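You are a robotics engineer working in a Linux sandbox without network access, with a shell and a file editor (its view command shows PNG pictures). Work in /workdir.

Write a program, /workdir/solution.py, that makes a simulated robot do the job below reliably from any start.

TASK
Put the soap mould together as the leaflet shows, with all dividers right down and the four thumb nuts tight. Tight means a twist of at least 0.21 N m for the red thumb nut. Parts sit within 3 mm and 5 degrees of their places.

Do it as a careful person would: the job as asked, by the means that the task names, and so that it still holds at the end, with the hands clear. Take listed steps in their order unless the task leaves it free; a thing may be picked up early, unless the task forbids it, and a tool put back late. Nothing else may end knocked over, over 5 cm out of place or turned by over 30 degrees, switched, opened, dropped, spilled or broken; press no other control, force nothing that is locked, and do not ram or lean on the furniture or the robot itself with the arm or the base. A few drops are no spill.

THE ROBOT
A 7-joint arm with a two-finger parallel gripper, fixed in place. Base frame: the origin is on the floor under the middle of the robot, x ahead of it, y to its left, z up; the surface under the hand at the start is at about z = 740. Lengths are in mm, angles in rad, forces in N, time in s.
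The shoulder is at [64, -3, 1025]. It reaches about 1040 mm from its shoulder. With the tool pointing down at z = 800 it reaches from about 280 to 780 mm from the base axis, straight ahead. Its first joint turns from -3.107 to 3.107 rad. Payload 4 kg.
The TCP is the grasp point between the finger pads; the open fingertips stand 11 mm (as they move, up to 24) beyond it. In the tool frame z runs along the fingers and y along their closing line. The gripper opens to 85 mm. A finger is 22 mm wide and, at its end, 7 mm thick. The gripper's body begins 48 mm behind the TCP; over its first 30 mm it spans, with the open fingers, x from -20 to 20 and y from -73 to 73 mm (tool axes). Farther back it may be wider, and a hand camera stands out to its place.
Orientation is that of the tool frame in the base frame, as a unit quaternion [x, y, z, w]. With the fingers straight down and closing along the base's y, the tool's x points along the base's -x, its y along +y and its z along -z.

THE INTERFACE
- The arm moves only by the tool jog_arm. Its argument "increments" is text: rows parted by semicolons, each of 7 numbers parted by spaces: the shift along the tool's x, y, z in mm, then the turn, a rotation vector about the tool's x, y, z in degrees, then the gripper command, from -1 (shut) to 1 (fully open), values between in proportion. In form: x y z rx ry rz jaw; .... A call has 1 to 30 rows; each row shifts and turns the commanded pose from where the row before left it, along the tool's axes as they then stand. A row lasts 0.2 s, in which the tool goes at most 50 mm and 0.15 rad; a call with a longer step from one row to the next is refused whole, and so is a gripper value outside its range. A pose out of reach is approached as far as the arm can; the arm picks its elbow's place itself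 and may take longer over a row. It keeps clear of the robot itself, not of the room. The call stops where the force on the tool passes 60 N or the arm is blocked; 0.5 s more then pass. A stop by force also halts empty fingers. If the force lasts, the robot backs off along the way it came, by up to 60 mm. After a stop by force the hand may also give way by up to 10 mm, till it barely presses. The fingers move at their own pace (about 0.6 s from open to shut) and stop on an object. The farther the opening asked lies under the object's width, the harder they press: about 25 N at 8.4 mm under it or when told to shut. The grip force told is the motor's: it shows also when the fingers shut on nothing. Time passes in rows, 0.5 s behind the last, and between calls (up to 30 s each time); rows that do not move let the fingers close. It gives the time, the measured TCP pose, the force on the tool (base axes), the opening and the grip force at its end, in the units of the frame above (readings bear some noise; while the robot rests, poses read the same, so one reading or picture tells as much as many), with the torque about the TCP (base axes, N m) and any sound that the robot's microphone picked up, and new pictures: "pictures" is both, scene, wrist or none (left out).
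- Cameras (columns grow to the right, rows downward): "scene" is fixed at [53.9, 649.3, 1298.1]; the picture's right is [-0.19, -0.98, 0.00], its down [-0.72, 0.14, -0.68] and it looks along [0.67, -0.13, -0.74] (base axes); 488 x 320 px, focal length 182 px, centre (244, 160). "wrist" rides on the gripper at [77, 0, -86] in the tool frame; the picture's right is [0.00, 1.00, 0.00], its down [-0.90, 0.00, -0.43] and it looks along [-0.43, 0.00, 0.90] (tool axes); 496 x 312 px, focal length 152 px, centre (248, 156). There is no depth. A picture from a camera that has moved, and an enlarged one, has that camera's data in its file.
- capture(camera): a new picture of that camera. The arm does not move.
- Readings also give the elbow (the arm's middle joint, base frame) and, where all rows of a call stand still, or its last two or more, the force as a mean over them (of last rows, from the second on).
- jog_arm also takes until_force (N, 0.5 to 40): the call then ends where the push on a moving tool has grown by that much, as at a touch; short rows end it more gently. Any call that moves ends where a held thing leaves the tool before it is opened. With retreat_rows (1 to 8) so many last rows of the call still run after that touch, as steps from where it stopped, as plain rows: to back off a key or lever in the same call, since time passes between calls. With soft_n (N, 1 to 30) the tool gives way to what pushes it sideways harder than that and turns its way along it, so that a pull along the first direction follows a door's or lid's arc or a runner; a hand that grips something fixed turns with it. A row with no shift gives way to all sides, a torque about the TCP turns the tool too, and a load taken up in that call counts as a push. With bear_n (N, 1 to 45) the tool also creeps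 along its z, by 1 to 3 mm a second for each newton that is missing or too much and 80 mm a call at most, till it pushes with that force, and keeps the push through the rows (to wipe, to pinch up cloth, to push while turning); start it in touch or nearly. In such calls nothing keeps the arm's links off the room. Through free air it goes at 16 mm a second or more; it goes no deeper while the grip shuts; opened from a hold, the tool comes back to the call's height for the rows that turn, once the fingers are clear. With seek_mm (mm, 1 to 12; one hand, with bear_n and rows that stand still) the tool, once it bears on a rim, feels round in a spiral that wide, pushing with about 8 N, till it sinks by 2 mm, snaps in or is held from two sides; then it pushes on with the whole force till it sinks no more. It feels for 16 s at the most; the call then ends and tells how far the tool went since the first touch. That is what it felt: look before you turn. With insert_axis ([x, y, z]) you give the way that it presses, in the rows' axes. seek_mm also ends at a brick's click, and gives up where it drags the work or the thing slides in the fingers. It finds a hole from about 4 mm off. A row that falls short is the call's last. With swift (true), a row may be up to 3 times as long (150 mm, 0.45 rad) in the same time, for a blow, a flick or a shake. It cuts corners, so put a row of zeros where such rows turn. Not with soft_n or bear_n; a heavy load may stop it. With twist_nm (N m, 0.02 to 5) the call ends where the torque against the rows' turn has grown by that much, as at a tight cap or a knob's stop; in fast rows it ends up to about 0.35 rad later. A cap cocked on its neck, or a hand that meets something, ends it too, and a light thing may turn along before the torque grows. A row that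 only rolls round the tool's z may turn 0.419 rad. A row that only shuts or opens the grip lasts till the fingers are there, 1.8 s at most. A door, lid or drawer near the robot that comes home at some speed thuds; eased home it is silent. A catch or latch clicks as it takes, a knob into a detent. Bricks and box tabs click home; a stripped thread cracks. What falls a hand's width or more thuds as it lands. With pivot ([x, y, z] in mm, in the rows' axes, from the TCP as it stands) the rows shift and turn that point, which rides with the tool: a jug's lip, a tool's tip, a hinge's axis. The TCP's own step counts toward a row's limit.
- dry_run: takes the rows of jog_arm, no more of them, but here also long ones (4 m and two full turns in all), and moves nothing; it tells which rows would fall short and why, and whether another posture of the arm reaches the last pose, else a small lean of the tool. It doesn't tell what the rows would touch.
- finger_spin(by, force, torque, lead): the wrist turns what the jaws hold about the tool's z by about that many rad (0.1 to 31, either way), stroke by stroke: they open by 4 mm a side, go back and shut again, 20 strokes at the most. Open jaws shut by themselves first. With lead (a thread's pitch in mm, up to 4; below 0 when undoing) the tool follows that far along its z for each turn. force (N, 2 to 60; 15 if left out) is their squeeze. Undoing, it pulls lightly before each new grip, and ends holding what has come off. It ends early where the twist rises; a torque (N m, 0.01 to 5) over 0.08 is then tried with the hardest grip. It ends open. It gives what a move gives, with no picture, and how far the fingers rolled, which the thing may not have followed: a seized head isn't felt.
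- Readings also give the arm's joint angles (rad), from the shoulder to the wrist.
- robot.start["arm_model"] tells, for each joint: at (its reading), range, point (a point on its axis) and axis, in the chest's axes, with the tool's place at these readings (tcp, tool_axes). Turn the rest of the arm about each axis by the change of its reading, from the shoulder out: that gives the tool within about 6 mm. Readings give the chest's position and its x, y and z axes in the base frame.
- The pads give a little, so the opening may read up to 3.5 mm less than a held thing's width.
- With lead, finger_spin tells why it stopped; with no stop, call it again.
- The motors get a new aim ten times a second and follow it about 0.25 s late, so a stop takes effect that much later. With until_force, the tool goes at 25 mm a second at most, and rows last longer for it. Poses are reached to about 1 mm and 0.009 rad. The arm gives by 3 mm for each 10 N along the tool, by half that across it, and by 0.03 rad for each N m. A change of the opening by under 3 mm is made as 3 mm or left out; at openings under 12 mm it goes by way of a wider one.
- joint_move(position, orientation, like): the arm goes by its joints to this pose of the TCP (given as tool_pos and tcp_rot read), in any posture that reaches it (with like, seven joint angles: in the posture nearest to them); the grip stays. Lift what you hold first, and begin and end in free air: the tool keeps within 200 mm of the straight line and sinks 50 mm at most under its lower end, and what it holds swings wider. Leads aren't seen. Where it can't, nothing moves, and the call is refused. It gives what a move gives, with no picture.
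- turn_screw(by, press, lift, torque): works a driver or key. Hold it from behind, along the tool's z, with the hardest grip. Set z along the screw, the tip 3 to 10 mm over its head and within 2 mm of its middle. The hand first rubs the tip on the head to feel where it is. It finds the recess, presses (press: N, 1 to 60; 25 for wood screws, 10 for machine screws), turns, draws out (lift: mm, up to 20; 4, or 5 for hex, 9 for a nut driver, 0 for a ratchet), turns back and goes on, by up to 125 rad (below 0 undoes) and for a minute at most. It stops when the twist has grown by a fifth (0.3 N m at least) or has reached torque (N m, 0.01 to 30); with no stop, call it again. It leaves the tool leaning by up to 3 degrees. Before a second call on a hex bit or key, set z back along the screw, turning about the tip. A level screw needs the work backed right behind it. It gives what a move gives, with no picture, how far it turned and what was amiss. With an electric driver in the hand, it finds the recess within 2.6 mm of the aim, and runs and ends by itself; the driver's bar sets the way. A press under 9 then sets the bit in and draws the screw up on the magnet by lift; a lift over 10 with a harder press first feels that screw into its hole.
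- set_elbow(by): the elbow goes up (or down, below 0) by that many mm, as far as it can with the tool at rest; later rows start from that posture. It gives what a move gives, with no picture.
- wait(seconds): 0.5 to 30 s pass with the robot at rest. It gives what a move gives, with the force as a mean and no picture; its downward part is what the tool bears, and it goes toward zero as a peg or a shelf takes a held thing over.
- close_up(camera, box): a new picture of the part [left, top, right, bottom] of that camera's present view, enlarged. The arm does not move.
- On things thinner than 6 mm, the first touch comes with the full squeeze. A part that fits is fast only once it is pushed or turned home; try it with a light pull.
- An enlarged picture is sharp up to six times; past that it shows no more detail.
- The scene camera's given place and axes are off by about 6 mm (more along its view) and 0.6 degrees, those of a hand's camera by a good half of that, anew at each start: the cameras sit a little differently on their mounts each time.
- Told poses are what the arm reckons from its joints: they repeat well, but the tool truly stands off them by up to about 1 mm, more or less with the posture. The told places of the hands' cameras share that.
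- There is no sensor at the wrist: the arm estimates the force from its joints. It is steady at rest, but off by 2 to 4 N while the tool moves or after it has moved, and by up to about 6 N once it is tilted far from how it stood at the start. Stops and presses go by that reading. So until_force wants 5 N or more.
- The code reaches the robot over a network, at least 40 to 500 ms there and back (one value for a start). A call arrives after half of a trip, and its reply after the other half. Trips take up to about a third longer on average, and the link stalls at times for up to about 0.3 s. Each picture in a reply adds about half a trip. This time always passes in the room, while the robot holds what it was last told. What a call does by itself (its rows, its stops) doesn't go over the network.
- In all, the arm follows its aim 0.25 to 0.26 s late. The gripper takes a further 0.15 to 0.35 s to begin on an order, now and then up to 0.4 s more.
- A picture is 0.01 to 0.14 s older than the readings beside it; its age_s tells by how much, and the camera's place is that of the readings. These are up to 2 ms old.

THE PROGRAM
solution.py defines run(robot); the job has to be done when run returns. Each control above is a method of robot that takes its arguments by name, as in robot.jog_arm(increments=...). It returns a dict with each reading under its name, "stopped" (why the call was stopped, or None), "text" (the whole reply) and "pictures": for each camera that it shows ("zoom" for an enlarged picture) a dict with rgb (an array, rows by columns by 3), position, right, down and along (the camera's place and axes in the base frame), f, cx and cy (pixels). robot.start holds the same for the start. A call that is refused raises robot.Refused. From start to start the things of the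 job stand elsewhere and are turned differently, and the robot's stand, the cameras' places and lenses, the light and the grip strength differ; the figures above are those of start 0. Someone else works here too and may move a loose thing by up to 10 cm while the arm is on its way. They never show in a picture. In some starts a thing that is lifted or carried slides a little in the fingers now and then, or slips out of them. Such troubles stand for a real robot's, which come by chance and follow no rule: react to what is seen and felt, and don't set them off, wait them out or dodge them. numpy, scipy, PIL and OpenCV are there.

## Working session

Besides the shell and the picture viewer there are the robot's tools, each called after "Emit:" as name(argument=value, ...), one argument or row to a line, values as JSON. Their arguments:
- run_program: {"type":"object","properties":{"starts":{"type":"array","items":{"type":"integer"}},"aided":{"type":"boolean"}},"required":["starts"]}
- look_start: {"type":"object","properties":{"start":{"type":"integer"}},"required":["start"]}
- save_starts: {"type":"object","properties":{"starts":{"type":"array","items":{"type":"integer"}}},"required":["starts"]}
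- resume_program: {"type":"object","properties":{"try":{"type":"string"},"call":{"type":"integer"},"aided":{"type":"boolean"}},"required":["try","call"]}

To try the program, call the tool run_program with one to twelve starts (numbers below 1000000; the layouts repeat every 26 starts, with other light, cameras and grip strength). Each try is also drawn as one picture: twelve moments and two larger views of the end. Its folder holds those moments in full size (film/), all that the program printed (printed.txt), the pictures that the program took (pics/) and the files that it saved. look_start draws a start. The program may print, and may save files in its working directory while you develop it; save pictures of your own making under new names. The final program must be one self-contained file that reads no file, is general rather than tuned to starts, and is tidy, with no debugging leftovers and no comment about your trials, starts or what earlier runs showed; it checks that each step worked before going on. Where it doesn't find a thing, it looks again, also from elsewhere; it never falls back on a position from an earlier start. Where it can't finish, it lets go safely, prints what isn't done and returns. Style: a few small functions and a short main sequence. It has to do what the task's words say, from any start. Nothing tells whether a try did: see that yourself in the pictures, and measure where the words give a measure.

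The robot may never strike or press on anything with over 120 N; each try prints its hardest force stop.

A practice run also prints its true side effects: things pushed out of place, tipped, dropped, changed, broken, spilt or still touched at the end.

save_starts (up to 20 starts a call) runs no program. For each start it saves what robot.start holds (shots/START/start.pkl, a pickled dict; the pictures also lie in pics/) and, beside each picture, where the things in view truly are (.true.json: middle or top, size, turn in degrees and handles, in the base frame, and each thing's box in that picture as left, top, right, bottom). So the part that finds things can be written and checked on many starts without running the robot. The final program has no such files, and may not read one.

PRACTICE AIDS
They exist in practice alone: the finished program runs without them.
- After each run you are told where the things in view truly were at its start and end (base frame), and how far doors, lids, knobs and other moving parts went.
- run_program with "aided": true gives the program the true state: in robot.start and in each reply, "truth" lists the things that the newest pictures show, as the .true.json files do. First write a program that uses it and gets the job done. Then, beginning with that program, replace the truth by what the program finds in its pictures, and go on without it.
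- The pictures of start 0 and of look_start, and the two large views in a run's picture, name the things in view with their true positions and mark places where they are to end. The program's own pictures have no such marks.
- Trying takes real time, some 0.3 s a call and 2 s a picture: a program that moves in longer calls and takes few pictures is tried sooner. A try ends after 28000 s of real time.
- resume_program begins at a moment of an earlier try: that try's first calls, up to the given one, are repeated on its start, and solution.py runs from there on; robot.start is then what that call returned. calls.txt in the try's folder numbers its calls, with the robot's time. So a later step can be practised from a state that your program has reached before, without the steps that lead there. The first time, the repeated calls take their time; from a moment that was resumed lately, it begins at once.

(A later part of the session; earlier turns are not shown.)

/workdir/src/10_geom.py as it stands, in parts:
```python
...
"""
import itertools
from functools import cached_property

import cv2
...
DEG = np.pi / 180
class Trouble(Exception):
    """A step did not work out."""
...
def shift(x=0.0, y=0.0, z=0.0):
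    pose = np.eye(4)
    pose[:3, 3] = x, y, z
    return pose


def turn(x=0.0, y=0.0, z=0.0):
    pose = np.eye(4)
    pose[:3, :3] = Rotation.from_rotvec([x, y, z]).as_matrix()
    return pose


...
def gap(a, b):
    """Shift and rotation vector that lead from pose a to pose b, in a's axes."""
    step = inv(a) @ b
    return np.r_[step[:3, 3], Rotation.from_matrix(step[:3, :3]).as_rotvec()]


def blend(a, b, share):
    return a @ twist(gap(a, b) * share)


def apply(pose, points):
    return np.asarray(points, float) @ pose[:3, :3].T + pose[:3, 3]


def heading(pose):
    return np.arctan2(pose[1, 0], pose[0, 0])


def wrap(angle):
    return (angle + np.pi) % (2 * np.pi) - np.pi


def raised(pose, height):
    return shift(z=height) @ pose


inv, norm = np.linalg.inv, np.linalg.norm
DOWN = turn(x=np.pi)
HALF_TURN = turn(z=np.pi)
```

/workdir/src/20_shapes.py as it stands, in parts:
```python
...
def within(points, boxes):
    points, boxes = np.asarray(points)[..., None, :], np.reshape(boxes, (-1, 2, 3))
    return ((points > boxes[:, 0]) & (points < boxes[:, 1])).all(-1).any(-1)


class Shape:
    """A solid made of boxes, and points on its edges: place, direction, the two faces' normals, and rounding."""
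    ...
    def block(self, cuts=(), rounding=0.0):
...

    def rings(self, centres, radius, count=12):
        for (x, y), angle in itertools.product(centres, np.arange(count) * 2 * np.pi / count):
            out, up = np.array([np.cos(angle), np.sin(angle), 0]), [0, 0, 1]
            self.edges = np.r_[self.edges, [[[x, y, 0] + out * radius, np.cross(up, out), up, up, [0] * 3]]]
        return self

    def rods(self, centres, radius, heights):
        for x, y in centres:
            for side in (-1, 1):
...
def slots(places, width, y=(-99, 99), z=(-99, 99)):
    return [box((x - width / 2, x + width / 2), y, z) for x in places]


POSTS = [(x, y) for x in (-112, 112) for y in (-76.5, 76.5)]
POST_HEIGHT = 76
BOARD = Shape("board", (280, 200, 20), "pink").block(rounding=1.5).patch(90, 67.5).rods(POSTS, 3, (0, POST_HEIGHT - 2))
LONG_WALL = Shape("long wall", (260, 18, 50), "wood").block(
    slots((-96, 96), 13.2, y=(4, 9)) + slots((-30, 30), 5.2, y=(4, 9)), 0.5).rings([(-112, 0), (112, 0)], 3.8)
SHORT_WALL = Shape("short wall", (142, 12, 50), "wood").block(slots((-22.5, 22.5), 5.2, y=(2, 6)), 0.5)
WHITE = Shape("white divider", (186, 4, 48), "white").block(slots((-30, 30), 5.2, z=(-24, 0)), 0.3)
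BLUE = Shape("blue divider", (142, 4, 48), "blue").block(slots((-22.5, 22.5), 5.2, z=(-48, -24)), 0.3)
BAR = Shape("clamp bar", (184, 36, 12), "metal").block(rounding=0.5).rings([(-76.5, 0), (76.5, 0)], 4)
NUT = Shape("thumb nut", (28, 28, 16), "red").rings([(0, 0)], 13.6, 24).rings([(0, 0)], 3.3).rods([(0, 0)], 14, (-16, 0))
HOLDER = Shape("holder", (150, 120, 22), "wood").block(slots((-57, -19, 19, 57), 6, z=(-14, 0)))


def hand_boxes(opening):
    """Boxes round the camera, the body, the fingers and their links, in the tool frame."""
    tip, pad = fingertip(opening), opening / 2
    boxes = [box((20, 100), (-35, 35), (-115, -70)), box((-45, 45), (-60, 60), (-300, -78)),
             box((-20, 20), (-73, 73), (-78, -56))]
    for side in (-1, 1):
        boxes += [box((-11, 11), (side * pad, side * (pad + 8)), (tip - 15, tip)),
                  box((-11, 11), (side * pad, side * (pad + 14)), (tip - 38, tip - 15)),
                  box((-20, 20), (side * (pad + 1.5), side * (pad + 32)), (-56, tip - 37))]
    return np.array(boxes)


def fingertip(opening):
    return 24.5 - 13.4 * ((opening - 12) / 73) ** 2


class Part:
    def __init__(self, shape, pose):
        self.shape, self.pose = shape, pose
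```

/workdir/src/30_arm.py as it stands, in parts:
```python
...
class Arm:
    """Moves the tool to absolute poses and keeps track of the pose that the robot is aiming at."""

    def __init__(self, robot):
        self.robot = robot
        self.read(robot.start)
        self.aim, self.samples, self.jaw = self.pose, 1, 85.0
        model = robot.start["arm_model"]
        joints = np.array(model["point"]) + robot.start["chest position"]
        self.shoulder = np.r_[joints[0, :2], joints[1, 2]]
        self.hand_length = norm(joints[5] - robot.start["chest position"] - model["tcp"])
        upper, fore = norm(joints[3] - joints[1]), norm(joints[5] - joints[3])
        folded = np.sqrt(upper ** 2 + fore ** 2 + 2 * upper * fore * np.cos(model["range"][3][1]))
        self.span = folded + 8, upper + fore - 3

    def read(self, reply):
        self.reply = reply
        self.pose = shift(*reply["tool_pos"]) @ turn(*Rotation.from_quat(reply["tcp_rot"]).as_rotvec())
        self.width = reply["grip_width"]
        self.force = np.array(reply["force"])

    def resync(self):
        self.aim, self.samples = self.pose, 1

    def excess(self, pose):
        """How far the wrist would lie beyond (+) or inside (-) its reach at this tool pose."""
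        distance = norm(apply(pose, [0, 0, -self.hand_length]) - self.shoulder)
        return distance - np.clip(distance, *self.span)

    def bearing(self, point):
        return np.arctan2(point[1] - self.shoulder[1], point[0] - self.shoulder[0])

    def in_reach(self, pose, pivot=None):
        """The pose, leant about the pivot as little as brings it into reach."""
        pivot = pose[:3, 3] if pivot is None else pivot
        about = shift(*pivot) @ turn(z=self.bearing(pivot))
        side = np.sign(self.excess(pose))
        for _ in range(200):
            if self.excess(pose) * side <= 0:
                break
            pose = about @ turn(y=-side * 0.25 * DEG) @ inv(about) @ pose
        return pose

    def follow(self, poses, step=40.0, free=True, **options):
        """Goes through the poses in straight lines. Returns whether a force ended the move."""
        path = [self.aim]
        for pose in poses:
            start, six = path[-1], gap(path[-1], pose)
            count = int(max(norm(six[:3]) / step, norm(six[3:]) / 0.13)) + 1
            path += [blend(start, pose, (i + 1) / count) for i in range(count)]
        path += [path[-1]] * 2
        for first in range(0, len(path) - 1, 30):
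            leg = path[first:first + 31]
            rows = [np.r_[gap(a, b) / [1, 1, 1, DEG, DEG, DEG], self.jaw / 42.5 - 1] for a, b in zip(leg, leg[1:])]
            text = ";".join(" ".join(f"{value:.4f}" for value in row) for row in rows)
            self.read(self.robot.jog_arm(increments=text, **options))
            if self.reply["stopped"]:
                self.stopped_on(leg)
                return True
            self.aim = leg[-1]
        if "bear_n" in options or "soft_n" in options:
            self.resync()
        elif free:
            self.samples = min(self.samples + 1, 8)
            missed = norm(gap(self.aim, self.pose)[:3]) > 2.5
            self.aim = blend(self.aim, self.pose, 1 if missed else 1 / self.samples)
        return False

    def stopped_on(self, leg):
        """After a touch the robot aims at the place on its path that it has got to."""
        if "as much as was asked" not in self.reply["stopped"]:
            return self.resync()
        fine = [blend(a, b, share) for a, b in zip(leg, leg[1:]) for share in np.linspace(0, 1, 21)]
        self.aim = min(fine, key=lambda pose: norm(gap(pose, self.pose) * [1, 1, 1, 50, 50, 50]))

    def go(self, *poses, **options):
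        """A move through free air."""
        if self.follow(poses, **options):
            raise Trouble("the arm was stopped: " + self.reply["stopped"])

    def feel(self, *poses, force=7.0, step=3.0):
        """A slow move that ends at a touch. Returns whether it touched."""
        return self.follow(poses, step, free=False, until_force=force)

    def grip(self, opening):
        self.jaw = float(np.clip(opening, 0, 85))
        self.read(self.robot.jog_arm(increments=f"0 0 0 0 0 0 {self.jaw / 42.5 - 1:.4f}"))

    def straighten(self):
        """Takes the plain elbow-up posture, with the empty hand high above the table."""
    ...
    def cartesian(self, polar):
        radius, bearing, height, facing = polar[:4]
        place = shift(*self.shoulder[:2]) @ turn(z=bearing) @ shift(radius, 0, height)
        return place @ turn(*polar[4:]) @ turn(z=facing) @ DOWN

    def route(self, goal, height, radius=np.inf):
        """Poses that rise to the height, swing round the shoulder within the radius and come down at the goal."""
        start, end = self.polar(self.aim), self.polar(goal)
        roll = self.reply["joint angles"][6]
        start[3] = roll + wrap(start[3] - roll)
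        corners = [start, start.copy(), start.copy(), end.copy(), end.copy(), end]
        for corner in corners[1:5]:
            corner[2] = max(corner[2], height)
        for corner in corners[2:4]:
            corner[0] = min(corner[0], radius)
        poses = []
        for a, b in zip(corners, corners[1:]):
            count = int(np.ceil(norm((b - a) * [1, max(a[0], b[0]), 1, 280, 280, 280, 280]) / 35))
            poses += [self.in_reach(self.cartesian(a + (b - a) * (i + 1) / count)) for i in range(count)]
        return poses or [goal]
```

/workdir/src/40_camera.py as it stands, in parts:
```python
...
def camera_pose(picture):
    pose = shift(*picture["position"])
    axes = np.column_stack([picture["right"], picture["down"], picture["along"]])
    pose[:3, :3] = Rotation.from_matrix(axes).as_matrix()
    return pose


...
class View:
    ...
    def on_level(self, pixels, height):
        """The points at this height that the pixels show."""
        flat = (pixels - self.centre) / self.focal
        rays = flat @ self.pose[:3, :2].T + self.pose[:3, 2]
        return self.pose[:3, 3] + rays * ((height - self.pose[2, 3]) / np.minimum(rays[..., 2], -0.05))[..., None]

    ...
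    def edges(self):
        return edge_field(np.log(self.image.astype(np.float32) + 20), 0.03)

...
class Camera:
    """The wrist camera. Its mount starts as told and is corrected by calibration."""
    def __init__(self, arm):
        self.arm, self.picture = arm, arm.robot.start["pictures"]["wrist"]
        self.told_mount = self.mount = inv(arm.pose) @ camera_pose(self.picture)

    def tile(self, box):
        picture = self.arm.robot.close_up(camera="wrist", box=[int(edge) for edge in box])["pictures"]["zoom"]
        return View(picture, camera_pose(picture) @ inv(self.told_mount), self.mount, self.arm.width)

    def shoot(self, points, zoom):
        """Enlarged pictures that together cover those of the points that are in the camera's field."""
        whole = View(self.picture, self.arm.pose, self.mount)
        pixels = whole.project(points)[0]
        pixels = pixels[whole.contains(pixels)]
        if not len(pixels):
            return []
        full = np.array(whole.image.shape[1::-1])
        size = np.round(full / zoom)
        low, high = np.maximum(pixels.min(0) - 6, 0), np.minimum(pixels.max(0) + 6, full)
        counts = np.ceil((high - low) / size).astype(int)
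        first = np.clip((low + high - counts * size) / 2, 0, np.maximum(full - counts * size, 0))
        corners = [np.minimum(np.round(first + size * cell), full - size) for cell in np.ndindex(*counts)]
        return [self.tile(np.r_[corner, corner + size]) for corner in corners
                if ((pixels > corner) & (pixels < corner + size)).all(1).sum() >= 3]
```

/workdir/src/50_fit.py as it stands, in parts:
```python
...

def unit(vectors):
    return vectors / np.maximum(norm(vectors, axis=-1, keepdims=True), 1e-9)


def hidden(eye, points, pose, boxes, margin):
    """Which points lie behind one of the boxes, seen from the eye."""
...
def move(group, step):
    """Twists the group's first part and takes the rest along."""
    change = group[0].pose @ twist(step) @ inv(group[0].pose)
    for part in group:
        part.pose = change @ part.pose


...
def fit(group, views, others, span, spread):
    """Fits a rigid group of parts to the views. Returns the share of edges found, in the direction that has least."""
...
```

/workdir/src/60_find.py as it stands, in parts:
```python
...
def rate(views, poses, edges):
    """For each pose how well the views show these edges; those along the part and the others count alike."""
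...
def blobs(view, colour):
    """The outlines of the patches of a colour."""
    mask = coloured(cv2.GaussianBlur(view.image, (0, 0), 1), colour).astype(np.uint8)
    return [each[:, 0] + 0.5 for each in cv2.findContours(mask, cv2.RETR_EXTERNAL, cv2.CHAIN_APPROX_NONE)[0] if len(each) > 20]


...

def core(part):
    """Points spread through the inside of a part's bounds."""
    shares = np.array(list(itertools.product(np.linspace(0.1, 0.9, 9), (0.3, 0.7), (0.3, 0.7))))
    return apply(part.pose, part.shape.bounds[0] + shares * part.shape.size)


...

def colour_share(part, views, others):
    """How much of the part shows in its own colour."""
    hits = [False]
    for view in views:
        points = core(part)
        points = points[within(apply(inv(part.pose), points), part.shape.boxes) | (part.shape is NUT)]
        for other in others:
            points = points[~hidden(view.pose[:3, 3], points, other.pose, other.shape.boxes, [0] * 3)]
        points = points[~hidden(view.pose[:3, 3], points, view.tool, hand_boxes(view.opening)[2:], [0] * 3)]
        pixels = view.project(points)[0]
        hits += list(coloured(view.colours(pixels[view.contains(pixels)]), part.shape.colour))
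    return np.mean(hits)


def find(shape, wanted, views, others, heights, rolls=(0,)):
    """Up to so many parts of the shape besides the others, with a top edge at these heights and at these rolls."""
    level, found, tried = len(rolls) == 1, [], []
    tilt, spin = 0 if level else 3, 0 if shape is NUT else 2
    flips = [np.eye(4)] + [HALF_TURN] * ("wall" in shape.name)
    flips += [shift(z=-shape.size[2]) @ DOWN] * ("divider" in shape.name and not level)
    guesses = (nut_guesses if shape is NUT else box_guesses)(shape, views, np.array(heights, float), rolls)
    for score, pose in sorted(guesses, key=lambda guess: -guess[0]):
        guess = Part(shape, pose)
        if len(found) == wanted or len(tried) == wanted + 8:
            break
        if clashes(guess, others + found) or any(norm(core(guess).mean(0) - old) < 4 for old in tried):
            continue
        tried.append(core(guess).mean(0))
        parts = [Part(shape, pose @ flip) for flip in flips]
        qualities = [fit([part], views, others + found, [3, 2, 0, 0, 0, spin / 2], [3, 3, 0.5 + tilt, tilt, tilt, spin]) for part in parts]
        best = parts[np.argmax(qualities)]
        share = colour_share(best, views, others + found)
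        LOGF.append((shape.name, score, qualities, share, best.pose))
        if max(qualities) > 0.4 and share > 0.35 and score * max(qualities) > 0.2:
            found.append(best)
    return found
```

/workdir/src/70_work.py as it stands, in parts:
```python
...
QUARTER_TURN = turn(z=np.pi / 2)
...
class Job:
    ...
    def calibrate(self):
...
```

View /workdir/v1.png

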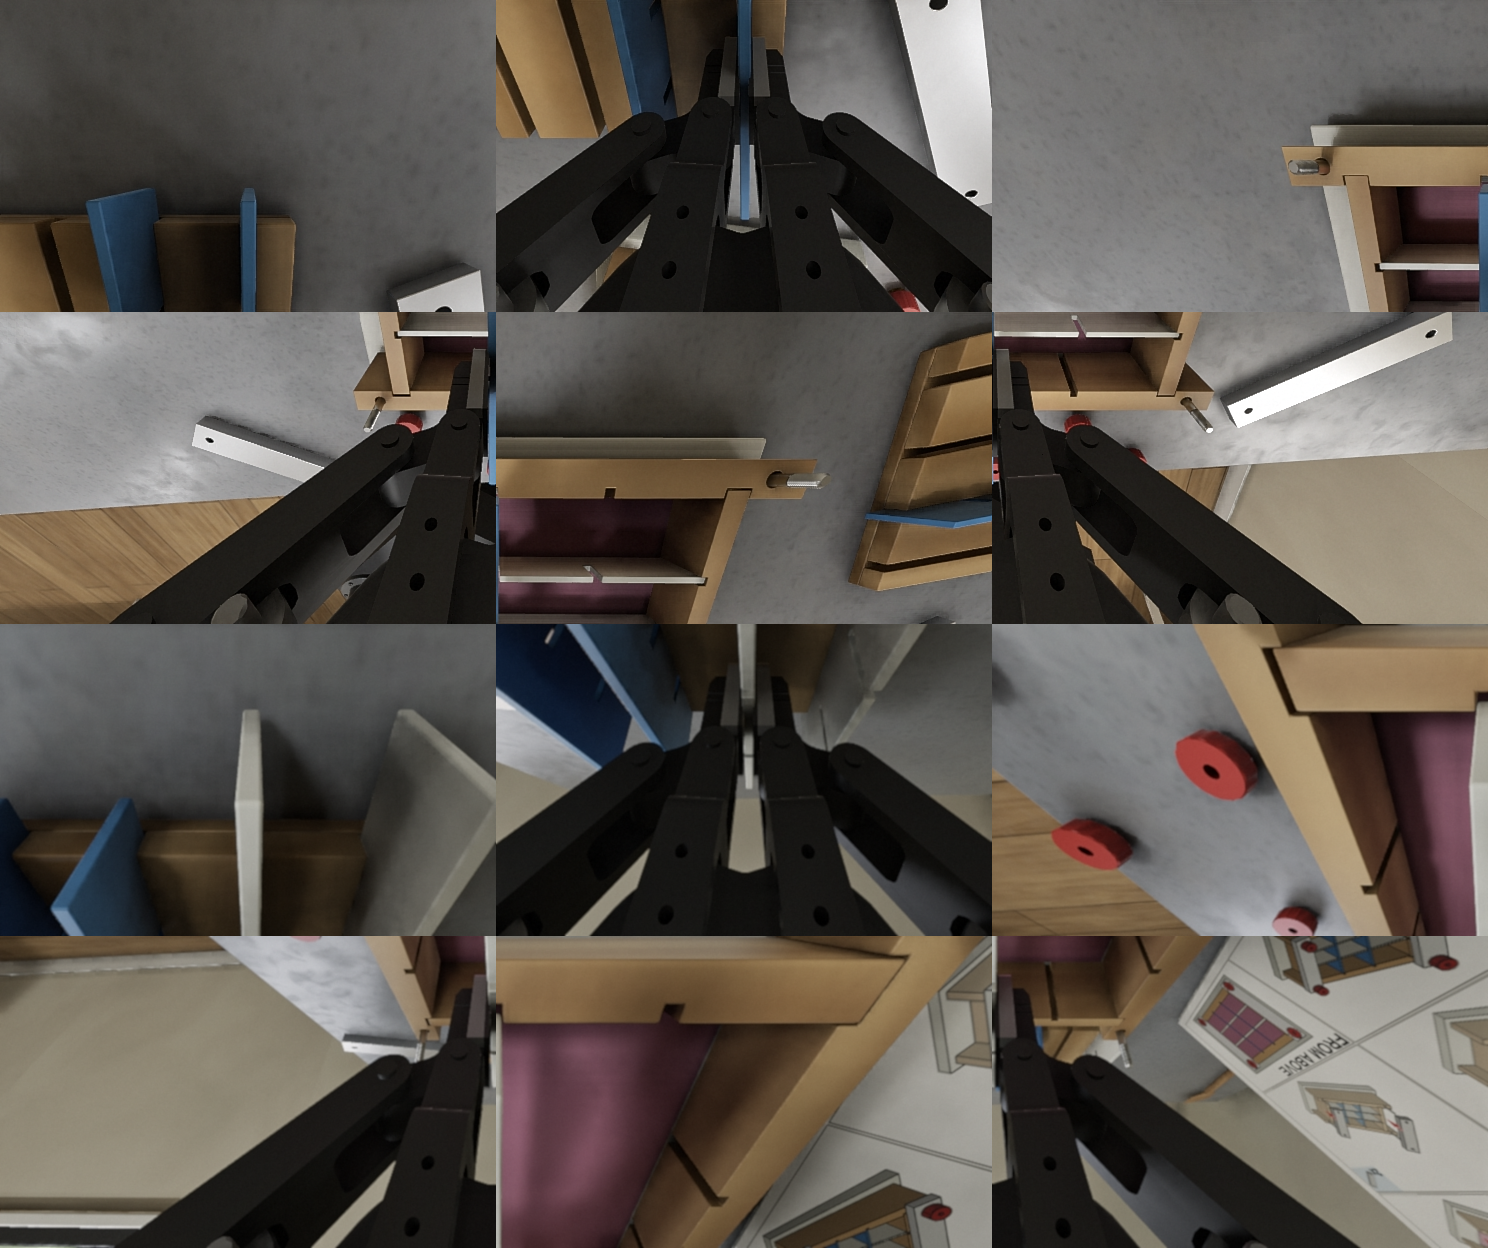

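```bash
cd /workdir; rm -f runs/01[4-7]_start*/fits.pkl; cp -r src /tmp/src_old
python - <<'E'
s=open('src/10_geom.py').read()
s=s.replace("import itertools\n","import itertools\nfrom collections import namedtuple\n")
s=s.replace('''def wrap(angle):''','''def tilt(tool):
    """How far a tool pose is from pointing straight down."""
    return np.arccos(np.clip(-tool[2, 2], -1, 1))


def unit(vectors):
    return vectors / np.maximum(norm(vectors, axis=-1, keepdims=True), 1e-9)


def corner_angle(a, b, opposite):
    """The angle between two sides of a triangle."""
    return np.arccos(np.clip((a * a + b * b - opposite * opposite) / (2 * a * b), -1, 1))


def wrap(angle):''')
s=s.replace("HALF_TURN = turn(z=np.pi)","HALF_TURN, QUARTER_TURN = turn(z=np.pi), turn(z=np.pi / 2)")
open('src/10_geom.py','w').write(s)

s=open('src/20_shapes.py').read()
s=s.replace('''    def rings(self, centres, radius, count=12):
        for (x, y), angle in itertools.product(centres, np.arange(count) * 2 * np.pi / count):
            out, up = np.array([np.cos(angle), np.sin(angle), 0]), [0, 0, 1]
            self.edges = np.r_[self.edges, [[[x, y, 0] + out * radius, np.cross(up, out), up, up, [0] * 3]]]
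        return self
''','''    def rings(self, centres, radius, count=12):
        """The rims of round holes or hubs, on the top face and on the bottom face."""
        for (x, y), angle, side in itertools.product(centres, np.arange(count) * 2 * np.pi / count, (1, -1)):
            out, up = np.array([np.cos(angle), np.sin(angle), 0]), [0, 0, side]
            place = [x, y, self.size[2] * (side - 1) / 2] + out * radius
            self.edges = np.r_[self.edges, [[place, np.cross(up, out), up, up, [0] * 3]]]
        return self
''')
s=s.replace('''HOLDER = Shape("holder", (150, 120, 22), "wood").block(slots((-57, -19, 19, 57), 6, z=(-14, 0)))
''','''HOLDER = Shape("holder", (150, 120, 22), "wood").block(slots((-57, -19, 19, 57), 6, z=(-14, 0)))
STANDING = {LONG_WALL: 50, SHORT_WALL: 50, BLUE: 56, WHITE: 56, BAR: 12, NUT: 16}  # tops above the table as laid out
SEATS = ([(LONG_WALL, side @ shift(0, -76.5, 50)) for side in (np.eye(4), HALF_TURN)]
         + [(SHORT_WALL, side @ shift(96, 0, 50) @ QUARTER_TURN) for side in (np.eye(4), HALF_TURN)]
         + [(WHITE, side @ shift(0, 22.5, 48)) for side in (np.eye(4), HALF_TURN)]
         + [(BLUE, side @ shift(30, 0, 48) @ QUARTER_TURN) for side in (np.eye(4), HALF_TURN)]
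         + [(BAR, side @ shift(112, 0, 62) @ QUARTER_TURN) for side in (np.eye(4), HALF_TURN)]
         + [(NUT, shift(*POSTS[corner], 78)) for corner in (0, 3, 1, 2)])


def symmetries(shape):
    """The turns that leave a part as it was."""
    over = shift(z=-shape.size[2]) @ turn(y=np.pi)
    if "wall" in shape.name:
        return [np.eye(4), over]
    spins = [turn(z=angle * DEG) for angle in range(0, 360, 15 if shape is NUT else 180)]
    return spins + [spin @ over for spin in spins if "divider" not in shape.name]
''')
s=s.replace('''        self.shape, self.pose = shape, pose
''','''        self.shape, self.pose = shape, pose

    @property
    def middle(self):
        return apply(self.pose, self.shape.bounds.mean(0))

    @property
    def outline(self):
        return apply(self.pose, self.shape.edges[:, 0])

    @property
    def core(self):
        """Points spread through the inside of the part's bounds."""
        shares = np.array(list(itertools.product(np.linspace(0.1, 0.9, 9), (0.3, 0.7), (0.3, 0.7))))
        return apply(self.pose, self.shape.bounds[0] + shares * self.shape.size)

    def clashes(self, others):
        return any(within(apply(inv(b.pose), a.core), b.shape.boxes).mean() > 0.08
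                   for other in others for a, b in ((self, other), (other, self)))

    def error(self, pose):
        """How far the part's ends are from those of the pose: along it, across it and in height."""
        ends = [[side * self.shape.size[0] / 2, 0, 0] for side in (-1, 1)]
        ends = np.zeros((1, 3)) if self.shape is NUT else ends
        return min((abs(apply(inv(pose) @ self.pose @ same, ends) - ends).max(0) for same in symmetries(self.shape)), key=norm)
''')
open('src/20_shapes.py','w').write(s)

s=open('src/30_arm.py').read()
s=s.replace('''        self.aim, self.samples, self.jaw = self.pose, 1, 85.0
''','''        self.aim, self.samples, self.jaw, self.gripped = self.pose, 1, 85.0, 0.0
''')
s=s.replace('''        upper, fore = norm(joints[3] - joints[1]), norm(joints[5] - joints[3])
''','''        self.links = fore, upper = norm(joints[5] - joints[3]), norm(joints[3] - joints[1])
''')
a=s.index('    def excess(self');b=s.index('    def follow(')
s=s[:a]+'''    def bearing(self, point):
        return np.arctan2(point[1] - self.shoulder[1], point[0] - self.shoulder[0])

    def wrist(self, pose):
        return pose[:3, 3] - pose[:3, 2] * self.hand_length

    def wrist_angles(self, pose):
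        """About the angles that the last three joints have at this tool pose, with the elbow up."""
        ahead = self.wrist(pose) - self.shoulder
        slope = np.arctan2(norm(ahead[:2]), ahead[2]) + corner_angle(norm(ahead), *self.links)
        hand = inv(turn(z=np.arctan2(ahead[1], ahead[0])) @ turn(y=slope)) @ pose @ HALF_TURN
        return np.array([np.arctan2(hand[1, 2], hand[0, 2]), np.arccos(hand[2, 2]), -np.arctan2(hand[2, 1], -hand[2, 0])])

    def in_reach(self, pose, pivot=None):
        """The pose, leant about the pivot as little as brings it into reach."""
        pivot = pose[:3, 3] if pivot is None else pivot
        hand, back = self.wrist(pose) - pivot, self.shoulder - pivot
        distance = norm(hand - back)
        now, wanted = corner_angle(norm(hand), norm(back), np.array([distance, np.clip(distance, *self.span)]))
        return shift(*pivot) @ turn(*unit(np.cross(back, hand)) * (wanted - now)) @ shift(*-pivot) @ pose

'''+s[b:]
s=s.replace('''            self.read(self.robot.jog_arm(increments=text, **options))
            if self.reply["stopped"]:''','''            self.read(self.robot.jog_arm(increments=text, **options))
            if self.width < self.gripped - 2.5:
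                self.resync()
                raise Trouble("the part slipped out of the fingers")
            if self.reply["stopped"]:''')
s=s.replace('''        if "bear_n" in options or "soft_n" in options:
            self.resync()
        elif free:
            self.samples = min(self.samples + 1, 8)
            missed = norm(gap(self.aim, self.pose)[:3]) > 2.5
            self.aim = blend(self.aim, self.pose, 1 if missed else 1 / self.samples)
        return False

    def stopped_on(self, leg):
        """After a touch the robot aims at the place on its path that it has got to."""
        if "as much as was asked" not in self.reply["stopped"]:
            return self.resync()
        fine = [blend(a, b, share) for a, b in zip(leg, leg[1:]) for share in np.linspace(0, 1, 21)]
        self.aim = min(fine, key=lambda pose: norm(gap(pose, self.pose) * [1, 1, 1, 50, 50, 50]))
''','''        return False
''')
s=s.replace('''            if self.width < self.gripped - 2.5:
                self.resync()
                raise''','''            if self.width < self.gripped - 2.5:
                raise''')
s=s.replace('''            if self.reply["stopped"]:
                self.stopped_on(leg)
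                return True
            self.aim = leg[-1]
''','''            if self.reply["stopped"]:
                return True
''')
s=s.replace("def follow(self, poses, step=40.0, free=True, **options):","def follow(self, poses, step=40.0, **options):")
s=s.replace("path = [self.aim]","path = [self.pose]").replace("self.follow(poses, step, free=False, until_force=force)","self.follow(poses, step, until_force=force)")
s=s.replace('''    def resync(self):
        self.aim, self.samples = self.pose, 1

''','')
s=s.replace("self.aim, self.samples, self.jaw, self.gripped = self.pose, 1, 85.0, 0.0","self.jaw, self.gripped = 85.0, 0.0")
s=s.replace('''"""Moves the tool to absolute poses and keeps track of the pose that the robot is aiming at."""''','''"""Moves the tool to absolute poses. Each move starts from the measured pose, so it makes up for the last one's error."""''')
s=s.replace("        self.resync()\n","")
s=s.replace('''        self.read(self.robot.jog_arm(increments=f"0 0 0 0 0 0 {self.jaw / 42.5 - 1:.4f}"))
''','''        self.read(self.robot.jog_arm(increments=f"0 0 0 0 0 0 {self.jaw / 42.5 - 1:.4f}"))
        self.gripped = 0.0 if opening else self.width
''')
s=s.replace('''        start, end = self.polar(self.aim), self.polar(goal)
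        roll = self.reply["joint angles"][6]
        start[3] = roll + wrap(start[3] - roll)
''','''        start, end = self.polar(self.pose), self.polar(goal)
        for polar, roll in ((start, self.reply["joint angles"][6]), (end, self.wrist_angles(goal)[2])):
            polar[3] = roll + wrap(polar[3] - roll)
''')
s=s.replace("        self.force = np.array(reply[\"force\"])\n","")
open('src/30_arm.py','w').write(s)

s=open('src/50_fit.py').read()
s=s.replace('''def unit(vectors):
    return vectors / np.maximum(norm(vectors, axis=-1, keepdims=True), 1e-9)


''','')
open('src/50_fit.py','w').write(s)
s=open('src/60_find.py').read()
a=s.index('def core(part)');b=s.index('def colour_share')
s=s[:a]+s[b:]
s=s.replace("core(part)","part.core").replace("clashes(guess, others + found)","guess.clashes(others + found)").replace("core(guess).mean(0)","guess.middle")
s=s.replace("        LOGF.append((shape.name, score, qualities, share, best.pose))\n","")
s=s.replace("tilt, spin = 0 if level else 3,","lean, spin = 0 if level else 3,").replace("0.5 + tilt, tilt, tilt","0.5 + lean, lean, lean")
open('src/60_find.py','w').write(s)
E
git status >/dev/null 2>&1 || (git init -q . && printf 'runs\nshots\npics\nstart0\n*.png\n*.pkl\n__pycache__\n' > .gitignore); rm src/70_work.py
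cat > src/70_bench.py <<'E'
# ---------------------------------------------------------------- knowing where things are

TABLE = 740.0


class Bench:
    """The robot, and what it knows of the things on the table."""

    def __init__(self, robot):
        self.arm = Arm(robot)
        self.camera = Camera(self.arm)
        self.board = Part(BOARD, shift(*self.arm.pose[:2, 3], TABLE + BOARD.size[2]))
        self.holders, self.loose, self.seated = [], [], {}
        self.held = self.hold = self.origin = None

    @property
    def table(self):
        return self.board.pose[2, 3] - BOARD.size[2]

    @property
    def mould(self):
        return [self.board, *self.seated.values()]

    @property
    def parts(self):
        return self.mould + self.holders + self.loose

    def missing(self, shape):
        return sum(kind is shape for kind, _ in SEATS) - sum(part.shape is shape for part in self.parts)

    def travel(self, goal):
        """Goes to the tool pose above all parts, and short of the leaflet behind the board."""
        arm = self.arm
        hanging = 40
        if max(tilt(goal), tilt(arm.pose)) > 35 * DEG:
            hanging = norm(apply(self.hold, self.held.shape.bounds), axis=1).max() if self.held else 70
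        height = max(part.outline[:, 2].max() for part in self.parts if part is not self.held) + hanging + 42
        near = norm(goal[:2, 3] - arm.pose[:2, 3]) < 120 and norm(gap(goal, arm.pose)[3:]) < 30 * DEG
        arm.go(*arm.route(goal, height, np.inf if near else norm(self.board.middle[:2] - arm.shoulder[:2]) - 40))


def find_pad(bench):
    """Places the board by its pink pad, if the camera shows all of that."""
    view = bench.camera.tile([0, 0, *bench.camera.size])
    for outline in blobs(view, "pink"):
        points = view.on_level(outline, bench.board.pose[2, 3])[:, :2].astype(np.float32)
        middle, sides, angle = cv2.minAreaRect(points)
        if max(sides) > 90 and cv2.contourArea(points) > 6000:
            bench.board.pose = shift(*middle, bench.board.pose[2, 3]) @ turn(z=(angle + 90 * (sides[0] < sides[1])) * DEG)
            return np.allclose(sorted(sides), (135, 180), rtol=0.08)
    return None


def find_board(bench):
    """Looks round for the board, and then at it from above."""
    arm, board = bench.arm, bench.board
    first = arm.bearing(arm.pose[:3, 3])
    for swing in (0, -50, 50, -100, 100):
        arm.go(*arm.route(arm.cartesian([430, first + swing * DEG, TABLE + 360, 0, 0, 0, 0]), TABLE + 350))
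        for _ in range(3):
            if find_pad(bench) is None:
                break
            above = shift(*board.middle) @ turn(z=arm.bearing(board.middle)) @ shift(-110, 0, 330) @ DOWN
            arm.go(*arm.route(arm.in_reach(above), TABLE + 330))
            if find_pad(bench):
                if np.sin(arm.bearing(board.middle) - heading(board.pose)) < 0:
                    board.pose = board.pose @ HALF_TURN
                return
    raise Trouble("the board is not to be seen")


def calibrate_camera(bench):
    arm, board, views = bench.arm, bench.board, []
    for facing, lean, back in ((-130, 0, 0), (-60, 0, 180), (0, -30, 0), (60, 0, 180), (130, 0, 0)):
        foot = shift(*board.pose[:3, 3]) @ turn(z=arm.bearing(board.middle)) @ shift(-back)
        tool = foot @ turn(z=facing * DEG) @ turn(y=lean * DEG) @ shift(-70, 0, 210) @ DOWN
        bench.travel(arm.in_reach(tool, board.middle))
        views += bench.camera.shoot(board.outline, 2)
        if facing == -130:
            fit([board], views, [], [10, 10, 0, 0, 0, 4], [10, 10, 0, 0, 0, 4])
    return calibrate(bench.camera, board, views) > 0.8


def prepare(bench):
    bench.arm.grip(85)
    bench.arm.straighten()
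    for _ in range(3):
        find_board(bench)
        if calibrate_camera(bench):
            return
    raise Trouble("the camera could not be calibrated on the board")


def panorama(bench, swing):
    """Views of the whole table, from places that are turned by the swing about the robot."""
    arm, views = bench.arm, []
    width, height = bench.camera.size / 3
    places = [(380, angle, 0) for angle in (-42, 0, 42)] + [(620, angle, -15) for angle in (42, 14, -14, -42)]
    for radius, angle, lean in places:
        bearing = arm.bearing(bench.board.middle) + (angle + swing) * DEG
        bench.travel(arm.in_reach(arm.cartesian([radius, bearing, bench.table + 345, 0, 0, lean * DEG, 0])))
        views += [bench.camera.tile([left, top, left + width, top + height])
                  for left in (width / 2, width * 1.5) for top in (0, height)]
    return views


def views_over(bench, middle, facing, points, places):
    """Views of the points from places above the middle, with the camera's side of the hand facing that way."""
    arm, views = bench.arm, []
    tools = [shift(*middle) @ turn(z=facing) @ shift(ahead - 70, aside, 180) @ DOWN for ahead, aside in places]
    for tool in sorted(tools, key=lambda tool: norm(tool[:3, 3] - arm.pose[:3, 3])):
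        bench.travel(arm.in_reach(tool, middle))
        views += bench.camera.shoot(points, 3)
    return views


def refit(bench, part, views, span, lean=0.0):
    """Fits a part that may have shifted by the span, and tipped by the lean."""
    spin = 0 if part.shape is NUT else span / 2
    upward = abs(part.pose[2, :3])
    return fit([part], views, bench.parts, np.r_[span * (1 - upward), spin * upward],
               np.r_[span * (1 - upward) + (0.1 + lean) * upward, spin * upward + lean * (1 - upward)])


def refit_mould(bench, views, span):
    return fit(bench.mould, views, bench.parts, [span, span, 0, 0, 0, span / 2], [span, span, 0.1, 0.01, 0.01, span / 2])


def track_mould(bench, views):
    """Follows the board, with all that sits on it, to where the views show it."""
    board = bench.board
    if refit_mould(bench, views, 8) > 0.5:
        return
    for found in find(BOARD, 1, views, [], [board.pose[2, 3]]):
        change = min((gap(board.pose, found.pose @ side) for side in (np.eye(4), HALF_TURN)), key=lambda six: abs(six[5]))
        move(bench.mould, change)
    if refit_mould(bench, views, 3) < 0.4:
        raise Trouble("the board is not to be seen")


def survey(bench, swing=0):
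    """Looks over the whole table and finds the parts that are not yet in the mould."""
    views = panorama(bench, swing)
    track_mould(bench, views)
    bench.loose = [part for part in bench.loose if refit(bench, part, views, 2) > 0.5]
    for shape, top in STANDING.items():
        if bench.missing(shape):
            bench.loose += find(shape, bench.missing(shape), views, bench.mould + bench.loose, [bench.table + top])
    dividers = [part for part in bench.loose if "divider" in part.shape.name]
    if len(dividers) == 4 and not bench.holders:
        middle = np.mean([part.middle[:2] for part in dividers], 0)
        bench.holders = [Part(HOLDER, shift(*middle, bench.table + 22) @ turn(z=heading(dividers[0].pose)) @ QUARTER_TURN)]
    return views


def search_lost(bench, shape, views):
    """Finds parts however they lie, and makes sure of each from close by."""
    heights, rolls = bench.table + np.arange(2, 110, 2), np.arange(0, 360, 6) * DEG
    for part in find(shape, bench.missing(shape), views, bench.parts, heights, rolls):
        close = views_over(bench, part.middle, bench.arm.bearing(part.middle), part.outline, ((-50, -70), (-50, 70), (50, 0)))
        if refit(bench, part, views + close, 3, lean=3) > 0.4:
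            bench.loose.append(part)


def review(bench, index, part):
    """Looks whether the part is in its seat, and counts it as seated if so."""
    board = bench.board
    views = views_over(bench, board.pose[:3, 3], heading(board.pose) + np.pi / 2, board.outline, ((0, -70), (0, 70)))
    track_mould(bench, views)
    for each in bench.mould:
        refit(bench, each, views, 0.9)
    if refit(bench, part, views, 2, lean=1) < 0.35:
        raise Trouble(f"the {part.shape.name} is not where it was put")
    if (part.error(board.pose @ SEATS[index][1]) < [2.5, 2.5, 1.5]).all():
        bench.loose.remove(part)
        bench.seated[index] = part
E
cat > src/75_plan.py <<'E'
# ---------------------------------------------------------------- planning a grasp

Plan = namedtuple("Plan", "cost pose tool width opening goal")
HOPELESS = 200


def distances(points, boxes):
    """Distance from each point to the nearest box, below zero inside it."""
    outside = np.maximum(boxes[:, 0] - points[:, None], points[:, None] - boxes[:, 1])
    return (norm(np.maximum(outside, 0), axis=2) + np.minimum(outside.max(2), 0)).min(1)


def clearance(bench, tool, opening, parts):
    """The least distance between the hand and the table or the parts."""
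    hand = hand_boxes(opening)
    corners = apply(tool, [corner for each in hand for corner in itertools.product(*each.T)])
    least = corners[:, 2].min() - bench.table
    for part in parts:
        if least > -1 and norm(part.middle - tool[:3, 3]) < (450 if tilt(tool) > 35 * DEG else 300):
            least = min(least, distances(apply(inv(tool), part.outline), hand).min(),
                        distances(apply(inv(part.pose), corners), part.shape.boxes).min())
    return least


def grasps(shape):
    """Tool poses in the part's frame, each with the width between the pads and a cost."""
    length, thickness, height = shape.size
    sides = [(np.eye(4), thickness, height)]
    if height > 20:
        sides += [(shift(0, side * thickness / 2, -height / 2) @ turn(x=-side * np.pi / 2), height, thickness) for side in (-1, 1)]
    offsets = [offset for offset in range(-105, 106, 15) if abs(offset) < length / 2 - 10]
    for (side, width, room), offset, pitch in itertools.product(sides, offsets, np.radians([0, -12, 12, -24, 24, -40, 40])):
        deepest = room - min(1.5, room / 6) - 11 * abs(np.sin(pitch))
        for depth in [30, 22] if deepest > 30 else [deepest] if deepest > 0.55 * room else []:
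            for facing in [np.eye(4)] if shape is NUT else [np.eye(4), HALF_TURN]:
                tip = side @ shift(offset, 0, -depth) @ facing @ turn(y=pitch) @ DOWN
                yield tip @ shift(z=-fingertip(width)), width, abs(offset) / 15 + abs(pitch) / (16 * DEG) + 2 * (depth == 22)


def awkwardness(arm, tool, lean_price):
    """A cost for a tool pose that is tilted, out of reach or near the end of a wrist joint's range."""
    if tilt(tool) > 95 * DEG:
        return HOPELESS
    leant = arm.in_reach(tool)
    angles = abs(arm.wrist_angles(leant)) / DEG
    cramped = tilt(tool) > 35 * DEG and norm((arm.wrist(tool) - arm.shoulder)[:2]) < arm.span[0] + 30
    return (tilt(tool) / (32 * DEG) + lean_price * norm(gap(tool, leant)[3:]) / DEG
            + np.maximum(angles - [125, 100, 125], 0).sum() / 8 + HOPELESS * (cramped or (angles > [160, 114, 171]).any()))


def plan(bench, part, goals):
    """The best way to take the part and bring it to one of the goals, which are poses on the board."""
    arm, shape, options = bench.arm, part.shape, []
    others = [other for other in bench.parts if other is not part]
    poses = [part.pose @ same for same in symmetries(shape)]
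    for grasp, width, cost in grasps(shape):
        takes = [(awkwardness(arm, pose @ grasp, 0.4 if shape is LONG_WALL else 1.5), pose) for pose in poses]
        for take_cost, pose in [take for take in takes if take[0] < HOPELESS]:
            for goal in goals:
                put = bench.board.pose @ goal @ grasp
                put_cost = awkwardness(arm, raised(put, shape.size[2] + 10), 0 if shape is NUT else 5)
                options.append((cost + take_cost + put_cost, pose, pose @ grasp, width, put, goal))
    best = Plan(HOPELESS, *[None] * 5)
    for cost, pose, take, width, put, goal in sorted(options, key=lambda option: option[0]):
        if cost >= best.cost:
            break
        tool = arm.in_reach(take)
        opening = min(width + 10 + 35 * abs(tool[:3, 2] @ take[:3, 1]), 85)
        room = clearance(bench, tool, opening, bench.parts)
        room = min(room, clearance(bench, put, width + 10, others) + 1.5) if room > -1 else room
        cost += 3 * max(3 - room, 0) + HOPELESS * (room < -1)
        if cost < best.cost:
            best = Plan(cost, pose, tool, width, opening, goal)
    return best


def rests(bench, shape):
    """Poses on the board in which a fallen part can be stood up for a better grasp."""
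    length, thickness, height = shape.size
    poses = []
    if 0 in bench.seated and height > 20:
        poses += [shift(0, -77.5, 50 + height) @ turn(z=angle * DEG) for angle in range(0, 360, 15) if 25 < angle % 90 < 65]
    if shape is LONG_WALL:
        poses += [turn(z=angle * DEG) @ shift(height / 2, 0, length / 2) @ turn(y=np.pi / 2) for angle in range(0, 360, 20)]
    return poses
E
cat > src/80_work.py <<'E'
# ---------------------------------------------------------------- handling the parts

GUIDES = {SHORT_WALL: {LONG_WALL: (96, 4)}, WHITE: {SHORT_WALL: (22.5, 2)}, BLUE: {LONG_WALL: (30, 4), WHITE: (30, 0)}}
NUDGES = [(0, 0), (0, 0.7), (0, -0.7), (0.8, 0), (-0.8, 0), (0.8, 0.8), (-0.8, -0.8), (0.8, -0.8), (-0.8, 0.8), (0, 1.5), (0, -1.5)]
TIGHT = 0.3


def inspect(bench, part, span):
    if refit(bench, part, bench.camera.shoot(part.outline, 3 if span > 4 else 2), span) < 0.35:
        raise Trouble(f"the {part.shape.name} is not where it was")


def in_pads(shape, hold):
    """The pose in the tool frame that a part takes once the pads have squared it up."""
    middle = apply(hold, shape.bounds.mean(0))
    across = hold[:3, np.argmax(abs(hold[1, :3]))]
    axis = np.cross(across * np.sign(across[1]), [0, 1, 0])
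    return shift(*middle * [1, 0, 1]) @ turn(*unit(axis) * np.arcsin(norm(axis))) @ shift(*-middle) @ hold


def grasp(bench, part, goals):
    """Looks at the part, grips it, and returns the goal that the grip was chosen for."""
    arm, name = bench.arm, part.shape.name
    way = plan(bench, part, goals)
    above = way.tool @ shift(z=-110) if tilt(way.tool) > 35 * DEG else raised(way.tool, 120)
    bench.travel(arm.in_reach(above, part.middle))
    inspect(bench, part, 7)
    way = plan(bench, part, goals)
    if way.cost >= HOPELESS:
        raise Trouble(f"the fingers cannot get at the {name}")
    part.pose, hold = way.pose, inv(way.tool) @ way.pose
    arm.grip(way.opening)
    bench.travel(arm.in_reach(way.tool @ shift(z=-90), part.middle))
    blocked = arm.feel(arm.in_reach(way.tool @ shift(z=-42)), force=8, step=6)
    inspect(bench, part, 2)
    tool = part.pose @ inv(hold)
    if blocked or arm.feel(arm.in_reach(tool @ shift(z=-34)), force=8) or arm.feel(tool, force=8, step=4):
        raise Trouble(f"the fingers met something at the {name}")
    arm.grip(0)
    if abs(arm.width - way.width + 1) > 3:
        raise Trouble(f"the fingers missed the {name}")
    bench.held, bench.hold, bench.origin = part, in_pads(part.shape, inv(arm.pose) @ part.pose), part.pose
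    fit_hold(bench, bench.camera.centre_column(), [1.1, 1.1, 0, 0, 0, 0], [0.5, 0.5, 0.2, 0.05, 0.1, 0.3])
    return way.goal


def fit_hold(bench, views, span, spread):
    """Fits the held part to the views; the span and the spread are in the tool's axes."""
    part, tool = bench.held, views[0].tool
    part.pose = tool @ bench.hold
    span, spread = (np.reshape([span, spread], (2, 2, 3)) @ abs(bench.hold[:3, :3])).reshape(2, 6)
    free = [1, 1, 1, 0, 0, 0] if part.shape is NUT else 1
    quality = fit([part], views, [], span * free, spread * free)
    bench.hold = inv(tool) @ part.pose
    return quality


def check_hold(bench):
    """Measures how the part has slid or swivelled between the pads."""
    views, part = bench.camera.centre_column(), bench.held
    tool, before = views[0].tool, bench.hold
    down = unit(-tool[2, :3] * [1, 0, 1])
    slides, swivels = np.meshgrid(np.arange(-8, 30, 0.5), np.arange(-12, 12.1, 0.5) * (part.shape is not NUT))
    holds = np.array([shift(*down * slide + [0, 0, 9]) @ turn(y=swivel * DEG) @ shift(z=-9) @ before
                      for slide, swivel in zip(slides.flat, swivels.flat)])
    eye, points = views[0].pose[:3, 3], apply(tool @ before, part.shape.edges[:, 0])
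    shown = ~hidden(eye, points, tool @ before, part.shape.boxes, [-0.4] * 3)
    shown &= ~hidden(eye, points, tool, hand_boxes(bench.arm.width)[2:], [1, -0.5, 1])
    odds = 1 - 0.1 * (abs(slides) > 0.4) - 0.15 * (abs(swivels) > 0.4)
    bench.hold = holds[np.argmax(rate(views, tool @ holds, part.shape.edges[shown]) * odds.ravel())]
    if fit_hold(bench, views, [1.5, 0, 0, 0, 0, 0], [0.7, 0.05, 0.5, 0.02, 0.2, 0.02]) < 0.25:
        bench.hold = before
        raise Trouble(f"the {part.shape.name} has moved in the fingers")


def lift(bench, height=30):
    """Draws the held part up between the planes of the pads."""
    arm = bench.arm
    up = arm.pose[2, :3] * [1, tilt(arm.pose) > 35 * DEG, 1]
    arm.go(arm.in_reach(arm.pose @ shift(*unit(up) * height)), step=8)


def let_go(bench):
    arm, part = bench.arm, bench.held
    part.pose, bench.held = arm.pose @ bench.hold, None
    arm.grip(arm.gripped + 10 if arm.gripped else arm.jaw)
    arm.go(arm.in_reach(arm.pose @ shift(z=-45)), step=10)


def bring_over(bench, pose, height):
    """Carries the held part to that height over the pose, and measures how it is held by now."""
    bench.travel(bench.arm.in_reach(raised(pose, height) @ inv(bench.hold)))
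    check_hold(bench)


def lower(bench, pose, heights, step):
    """Lowers the held part over the pose from height to height. Returns whether it met something."""
    arm = bench.arm
    return any(arm.feel(arm.in_reach(raised(pose, height) @ inv(bench.hold)), force=6, step=step) for height in heights)


def set_down(bench, pose):
    try:
        bring_over(bench, pose, 60)
    except Trouble:
        if bench.arm.width < bench.arm.gripped - 2.5:
            raise
    lower(bench, pose, (25, 5), 3) or lower(bench, pose, [-0.5], 1)
    let_go(bench)


def measure_seat(bench, seat, span):
    """The pose that the held part has to take: over its posts, or in line with the grooves as they stand."""
    shape, views = bench.held.shape, bench.camera.shoot(bench.board.outline, 2)
    bench.held.pose = bench.arm.pose @ bench.hold
    if refit_mould(bench, views, span) < 0.4:
        raise Trouble("the board is not where it was")
    goal, grooves, along = bench.board.pose @ seat, [], []
    for guide in bench.seated.values():
        if guide.shape in GUIDES.get(shape, ()):
            fit([guide], views, bench.parts, [0] * 6, [0.3, 0.3, 0, 0, 0, 0.1])
            x, y = GUIDES[shape][guide.shape]
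            grooves.append(min(apply(inv(goal) @ guide.pose, [[x, y, 0], [-x, y, 0]]), key=lambda point: abs(point[1])))
            along += [grooves[-1][0]] * (guide.shape is WHITE)
    if not grooves:
        return goal
    slope, across = np.polyfit(*np.transpose(grooves)[:2], 1)
    return goal @ shift(np.mean(along or 0), across) @ turn(z=slope)


def insert(bench, seat, rest=0.5):
    """Lowers the held part till it is that far above its seat, and tries beside the aim where it meets something."""
    part = bench.held
    entry = (50 if part.shape in GUIDES else POST_HEIGHT) - seat[2, 3] + part.shape.size[2]
    bring_over(bench, bench.board.pose @ seat, POST_HEIGHT + 35 - seat[2, 3] + part.shape.size[2])
    lower(bench, measure_seat(bench, seat, 8), [entry + 10], 4)
    check_hold(bench)
    goal, height = measure_seat(bench, seat, 2), entry + 6
    for along, across in NUDGES:
        aim = goal @ shift(along, across)
        bench.arm.go(bench.arm.in_reach(raised(aim, height) @ inv(bench.hold)), step=4)
        stages = [stage for stage in (entry + 2, entry - 6, 28, 18) if rest + 3 < stage < height - 1]
        lower(bench, aim, sorted(stages, reverse=True) + [rest], 1.3)
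        check_hold(bench)
        height = part.error(goal)[2]
        if height < rest + 1.2:
            return
        height += 2
    raise Trouble(f"the {part.shape.name} does not go in")


def tighten(bench):
    arm = bench.arm
    for _ in range(8):
        arm.read(arm.robot.finger_spin(by=31, force=15, torque=TIGHT, lead=1))
        arm.jaw, arm.gripped = arm.width, 0.0
        if "torque asked for" in (arm.reply["stopped"] or ""):
            return
    raise Trouble("the thumb nut does not get tight")


def on_board(bench, part):
    return (abs(apply(inv(bench.board.pose), part.core)[:, :2]) < BOARD.size[:2] / 2).all(1).any()


def fit_next(bench, index):
    """Brings a part to this seat, or else a fallen part to where it can be taken better."""
    shape, seat = SEATS[index]
    if shape is NUT:
        seat = seat @ turn(z=bench.arm.bearing((bench.board.pose @ seat)[:3, 3]) - heading(bench.board.pose) + np.pi / 2)
    parts = [part for part in bench.loose if part.shape is shape]
    parts = [part for part in parts if on_board(bench, part)] or parts
    if not parts:
        raise Trouble(f"the {shape.name} is not to be found")
    for goals in ([seat], rests(bench, shape)):
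        cost, part = min(((plan(bench, part, goals).cost, part) for part in parts), key=lambda pair: pair[0])
        if cost < HOPELESS:
            break
    else:
        raise Trouble(f"the fingers cannot get at the {shape.name}")
    goal = grasp(bench, part, goals)
    lift(bench)
    if goal is not seat:
        return set_down(bench, bench.board.pose @ goal)
    insert(bench, seat, 7 if shape is NUT else 0.5)
    if shape is NUT:
        tighten(bench)
    let_go(bench)
    review(bench, index, part)


def free_hand(bench):
    """Puts back what the hand still holds, and lifts the hand clear."""
    arm, part = bench.arm, bench.held
    try:
        if part and arm.gripped and arm.width > arm.gripped - 2.5:
            lift(bench, 60)
            set_down(bench, bench.origin)
    except Trouble:
        pass
    if bench.held:
        bench.held.pose, bench.held = arm.pose @ bench.hold, None
    arm.grip(max(arm.jaw, arm.width + 10))
    arm.follow([arm.in_reach(arm.pose @ shift(z=-45))], step=10)
    arm.follow(arm.route(arm.in_reach(arm.cartesian([400, arm.bearing(arm.pose[:3, 3]), bench.table + 350, 0, 0, 0, 0])), bench.table + 350))


def look_again(bench, swing):
    """Finds all parts anew after something has slipped, fallen or been moved."""
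    spot = np.r_[bench.arm.pose[:2, 3], bench.table + 30]
    free_hand(bench)
    bench.arm.grip(85)
    bench.arm.straighten()
    views = survey(bench, swing)
    lost = [shape for shape in STANDING if bench.missing(shape)]
    if lost:
        around = spot + np.array(list(itertools.product(range(-150, 151, 30), range(-150, 151, 30), [0])))
        views += views_over(bench, spot + [0, 0, 40], bench.arm.bearing(spot), around, ((-50, -70), (-50, 70), (50, 0)))
    for shape in lost:
        search_lost(bench, shape, views)
E
cat > src/90_main.py <<'E'
# ---------------------------------------------------------------- the job

def fill_seat(bench, index):
    for swing in (0, 0, 14, -14, 35, -35, 0, 0):
        try:
            fit_next(bench, index)
        except (Trouble, bench.arm.robot.Refused) as trouble:
            print(f"Looking again: {trouble}.")
            look_again(bench, swing)
        if index in bench.seated:
            return
    raise Trouble(f"the {SEATS[index][0].name} could not be fitted")


def run(robot):
    bench = Bench(robot)
    try:
        prepare(bench)
        survey(bench)
        for index in range(len(SEATS)):
            fill_seat(bench, index)
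    except (Trouble, robot.Refused) as trouble:
        undone = [shape.name for index, (shape, _) in enumerate(SEATS) if index not in bench.seated]
        print(f"Stopped: {trouble}. Not in place: {', '.join(undone)}.")
    free_hand(bench)
E
python - <<'E'
s=open('/workdir/src/40_camera.py').read()
s=s.replace('''        self.told_mount = self.mount = inv(arm.pose) @ camera_pose(self.picture)
''','''        self.told_mount = self.mount = inv(arm.pose) @ camera_pose(self.picture)
        self.size = np.array(np.shape(self.picture["rgb"])[1::-1])
''')
s=s.replace('''    def shoot(self''','''    def centre_column(self):
        """Enlarged pictures of the strip in which a held part shows."""
        width, height = np.round(self.size / 3)
        return [self.tile([width, top, 2 * width, top + height]) for top in (0, height, 2 * height)]

    def shoot(self''')
s=s.replace('''        full = np.array(whole.image.shape[1::-1])
        size = np.round(full / zoom)''','''        full, size = self.size, np.round(self.size / zoom)''')
s=s.replace("box=[int(edge) for edge in box]","box=[int(round(edge)) for edge in box]")
open('/workdir/src/40_camera.py','w').write(s)
s=open('/workdir/src/20_shapes.py').read()
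s=s.replace('(280, 200, 20), "pink")','(280, 200, 20), "white")')
open('/workdir/src/20_shapes.py','w').write(s)
E
cat src/30_arm.py | sed -n 1,100p
```

```text
# ---------------------------------------------------------------- the arm

class Arm:
    """Moves the tool to absolute poses. Each move starts from the measured pose, so it makes up for the last one's error."""

    def __init__(self, robot):
        self.robot = robot
        self.read(robot.start)
        self.jaw, self.gripped = 85.0, 0.0
        model = robot.start["arm_model"]
        joints = np.array(model["point"]) + robot.start["chest position"]
        self.shoulder = np.r_[joints[0, :2], joints[1, 2]]
        self.hand_length = norm(joints[5] - robot.start["chest position"] - model["tcp"])
        self.links = fore, upper = norm(joints[5] - joints[3]), norm(joints[3] - joints[1])
        folded = np.sqrt(upper ** 2 + fore ** 2 + 2 * upper * fore * np.cos(model["range"][3][1]))
        self.span = folded + 8, upper + fore - 3

    def read(self, reply):
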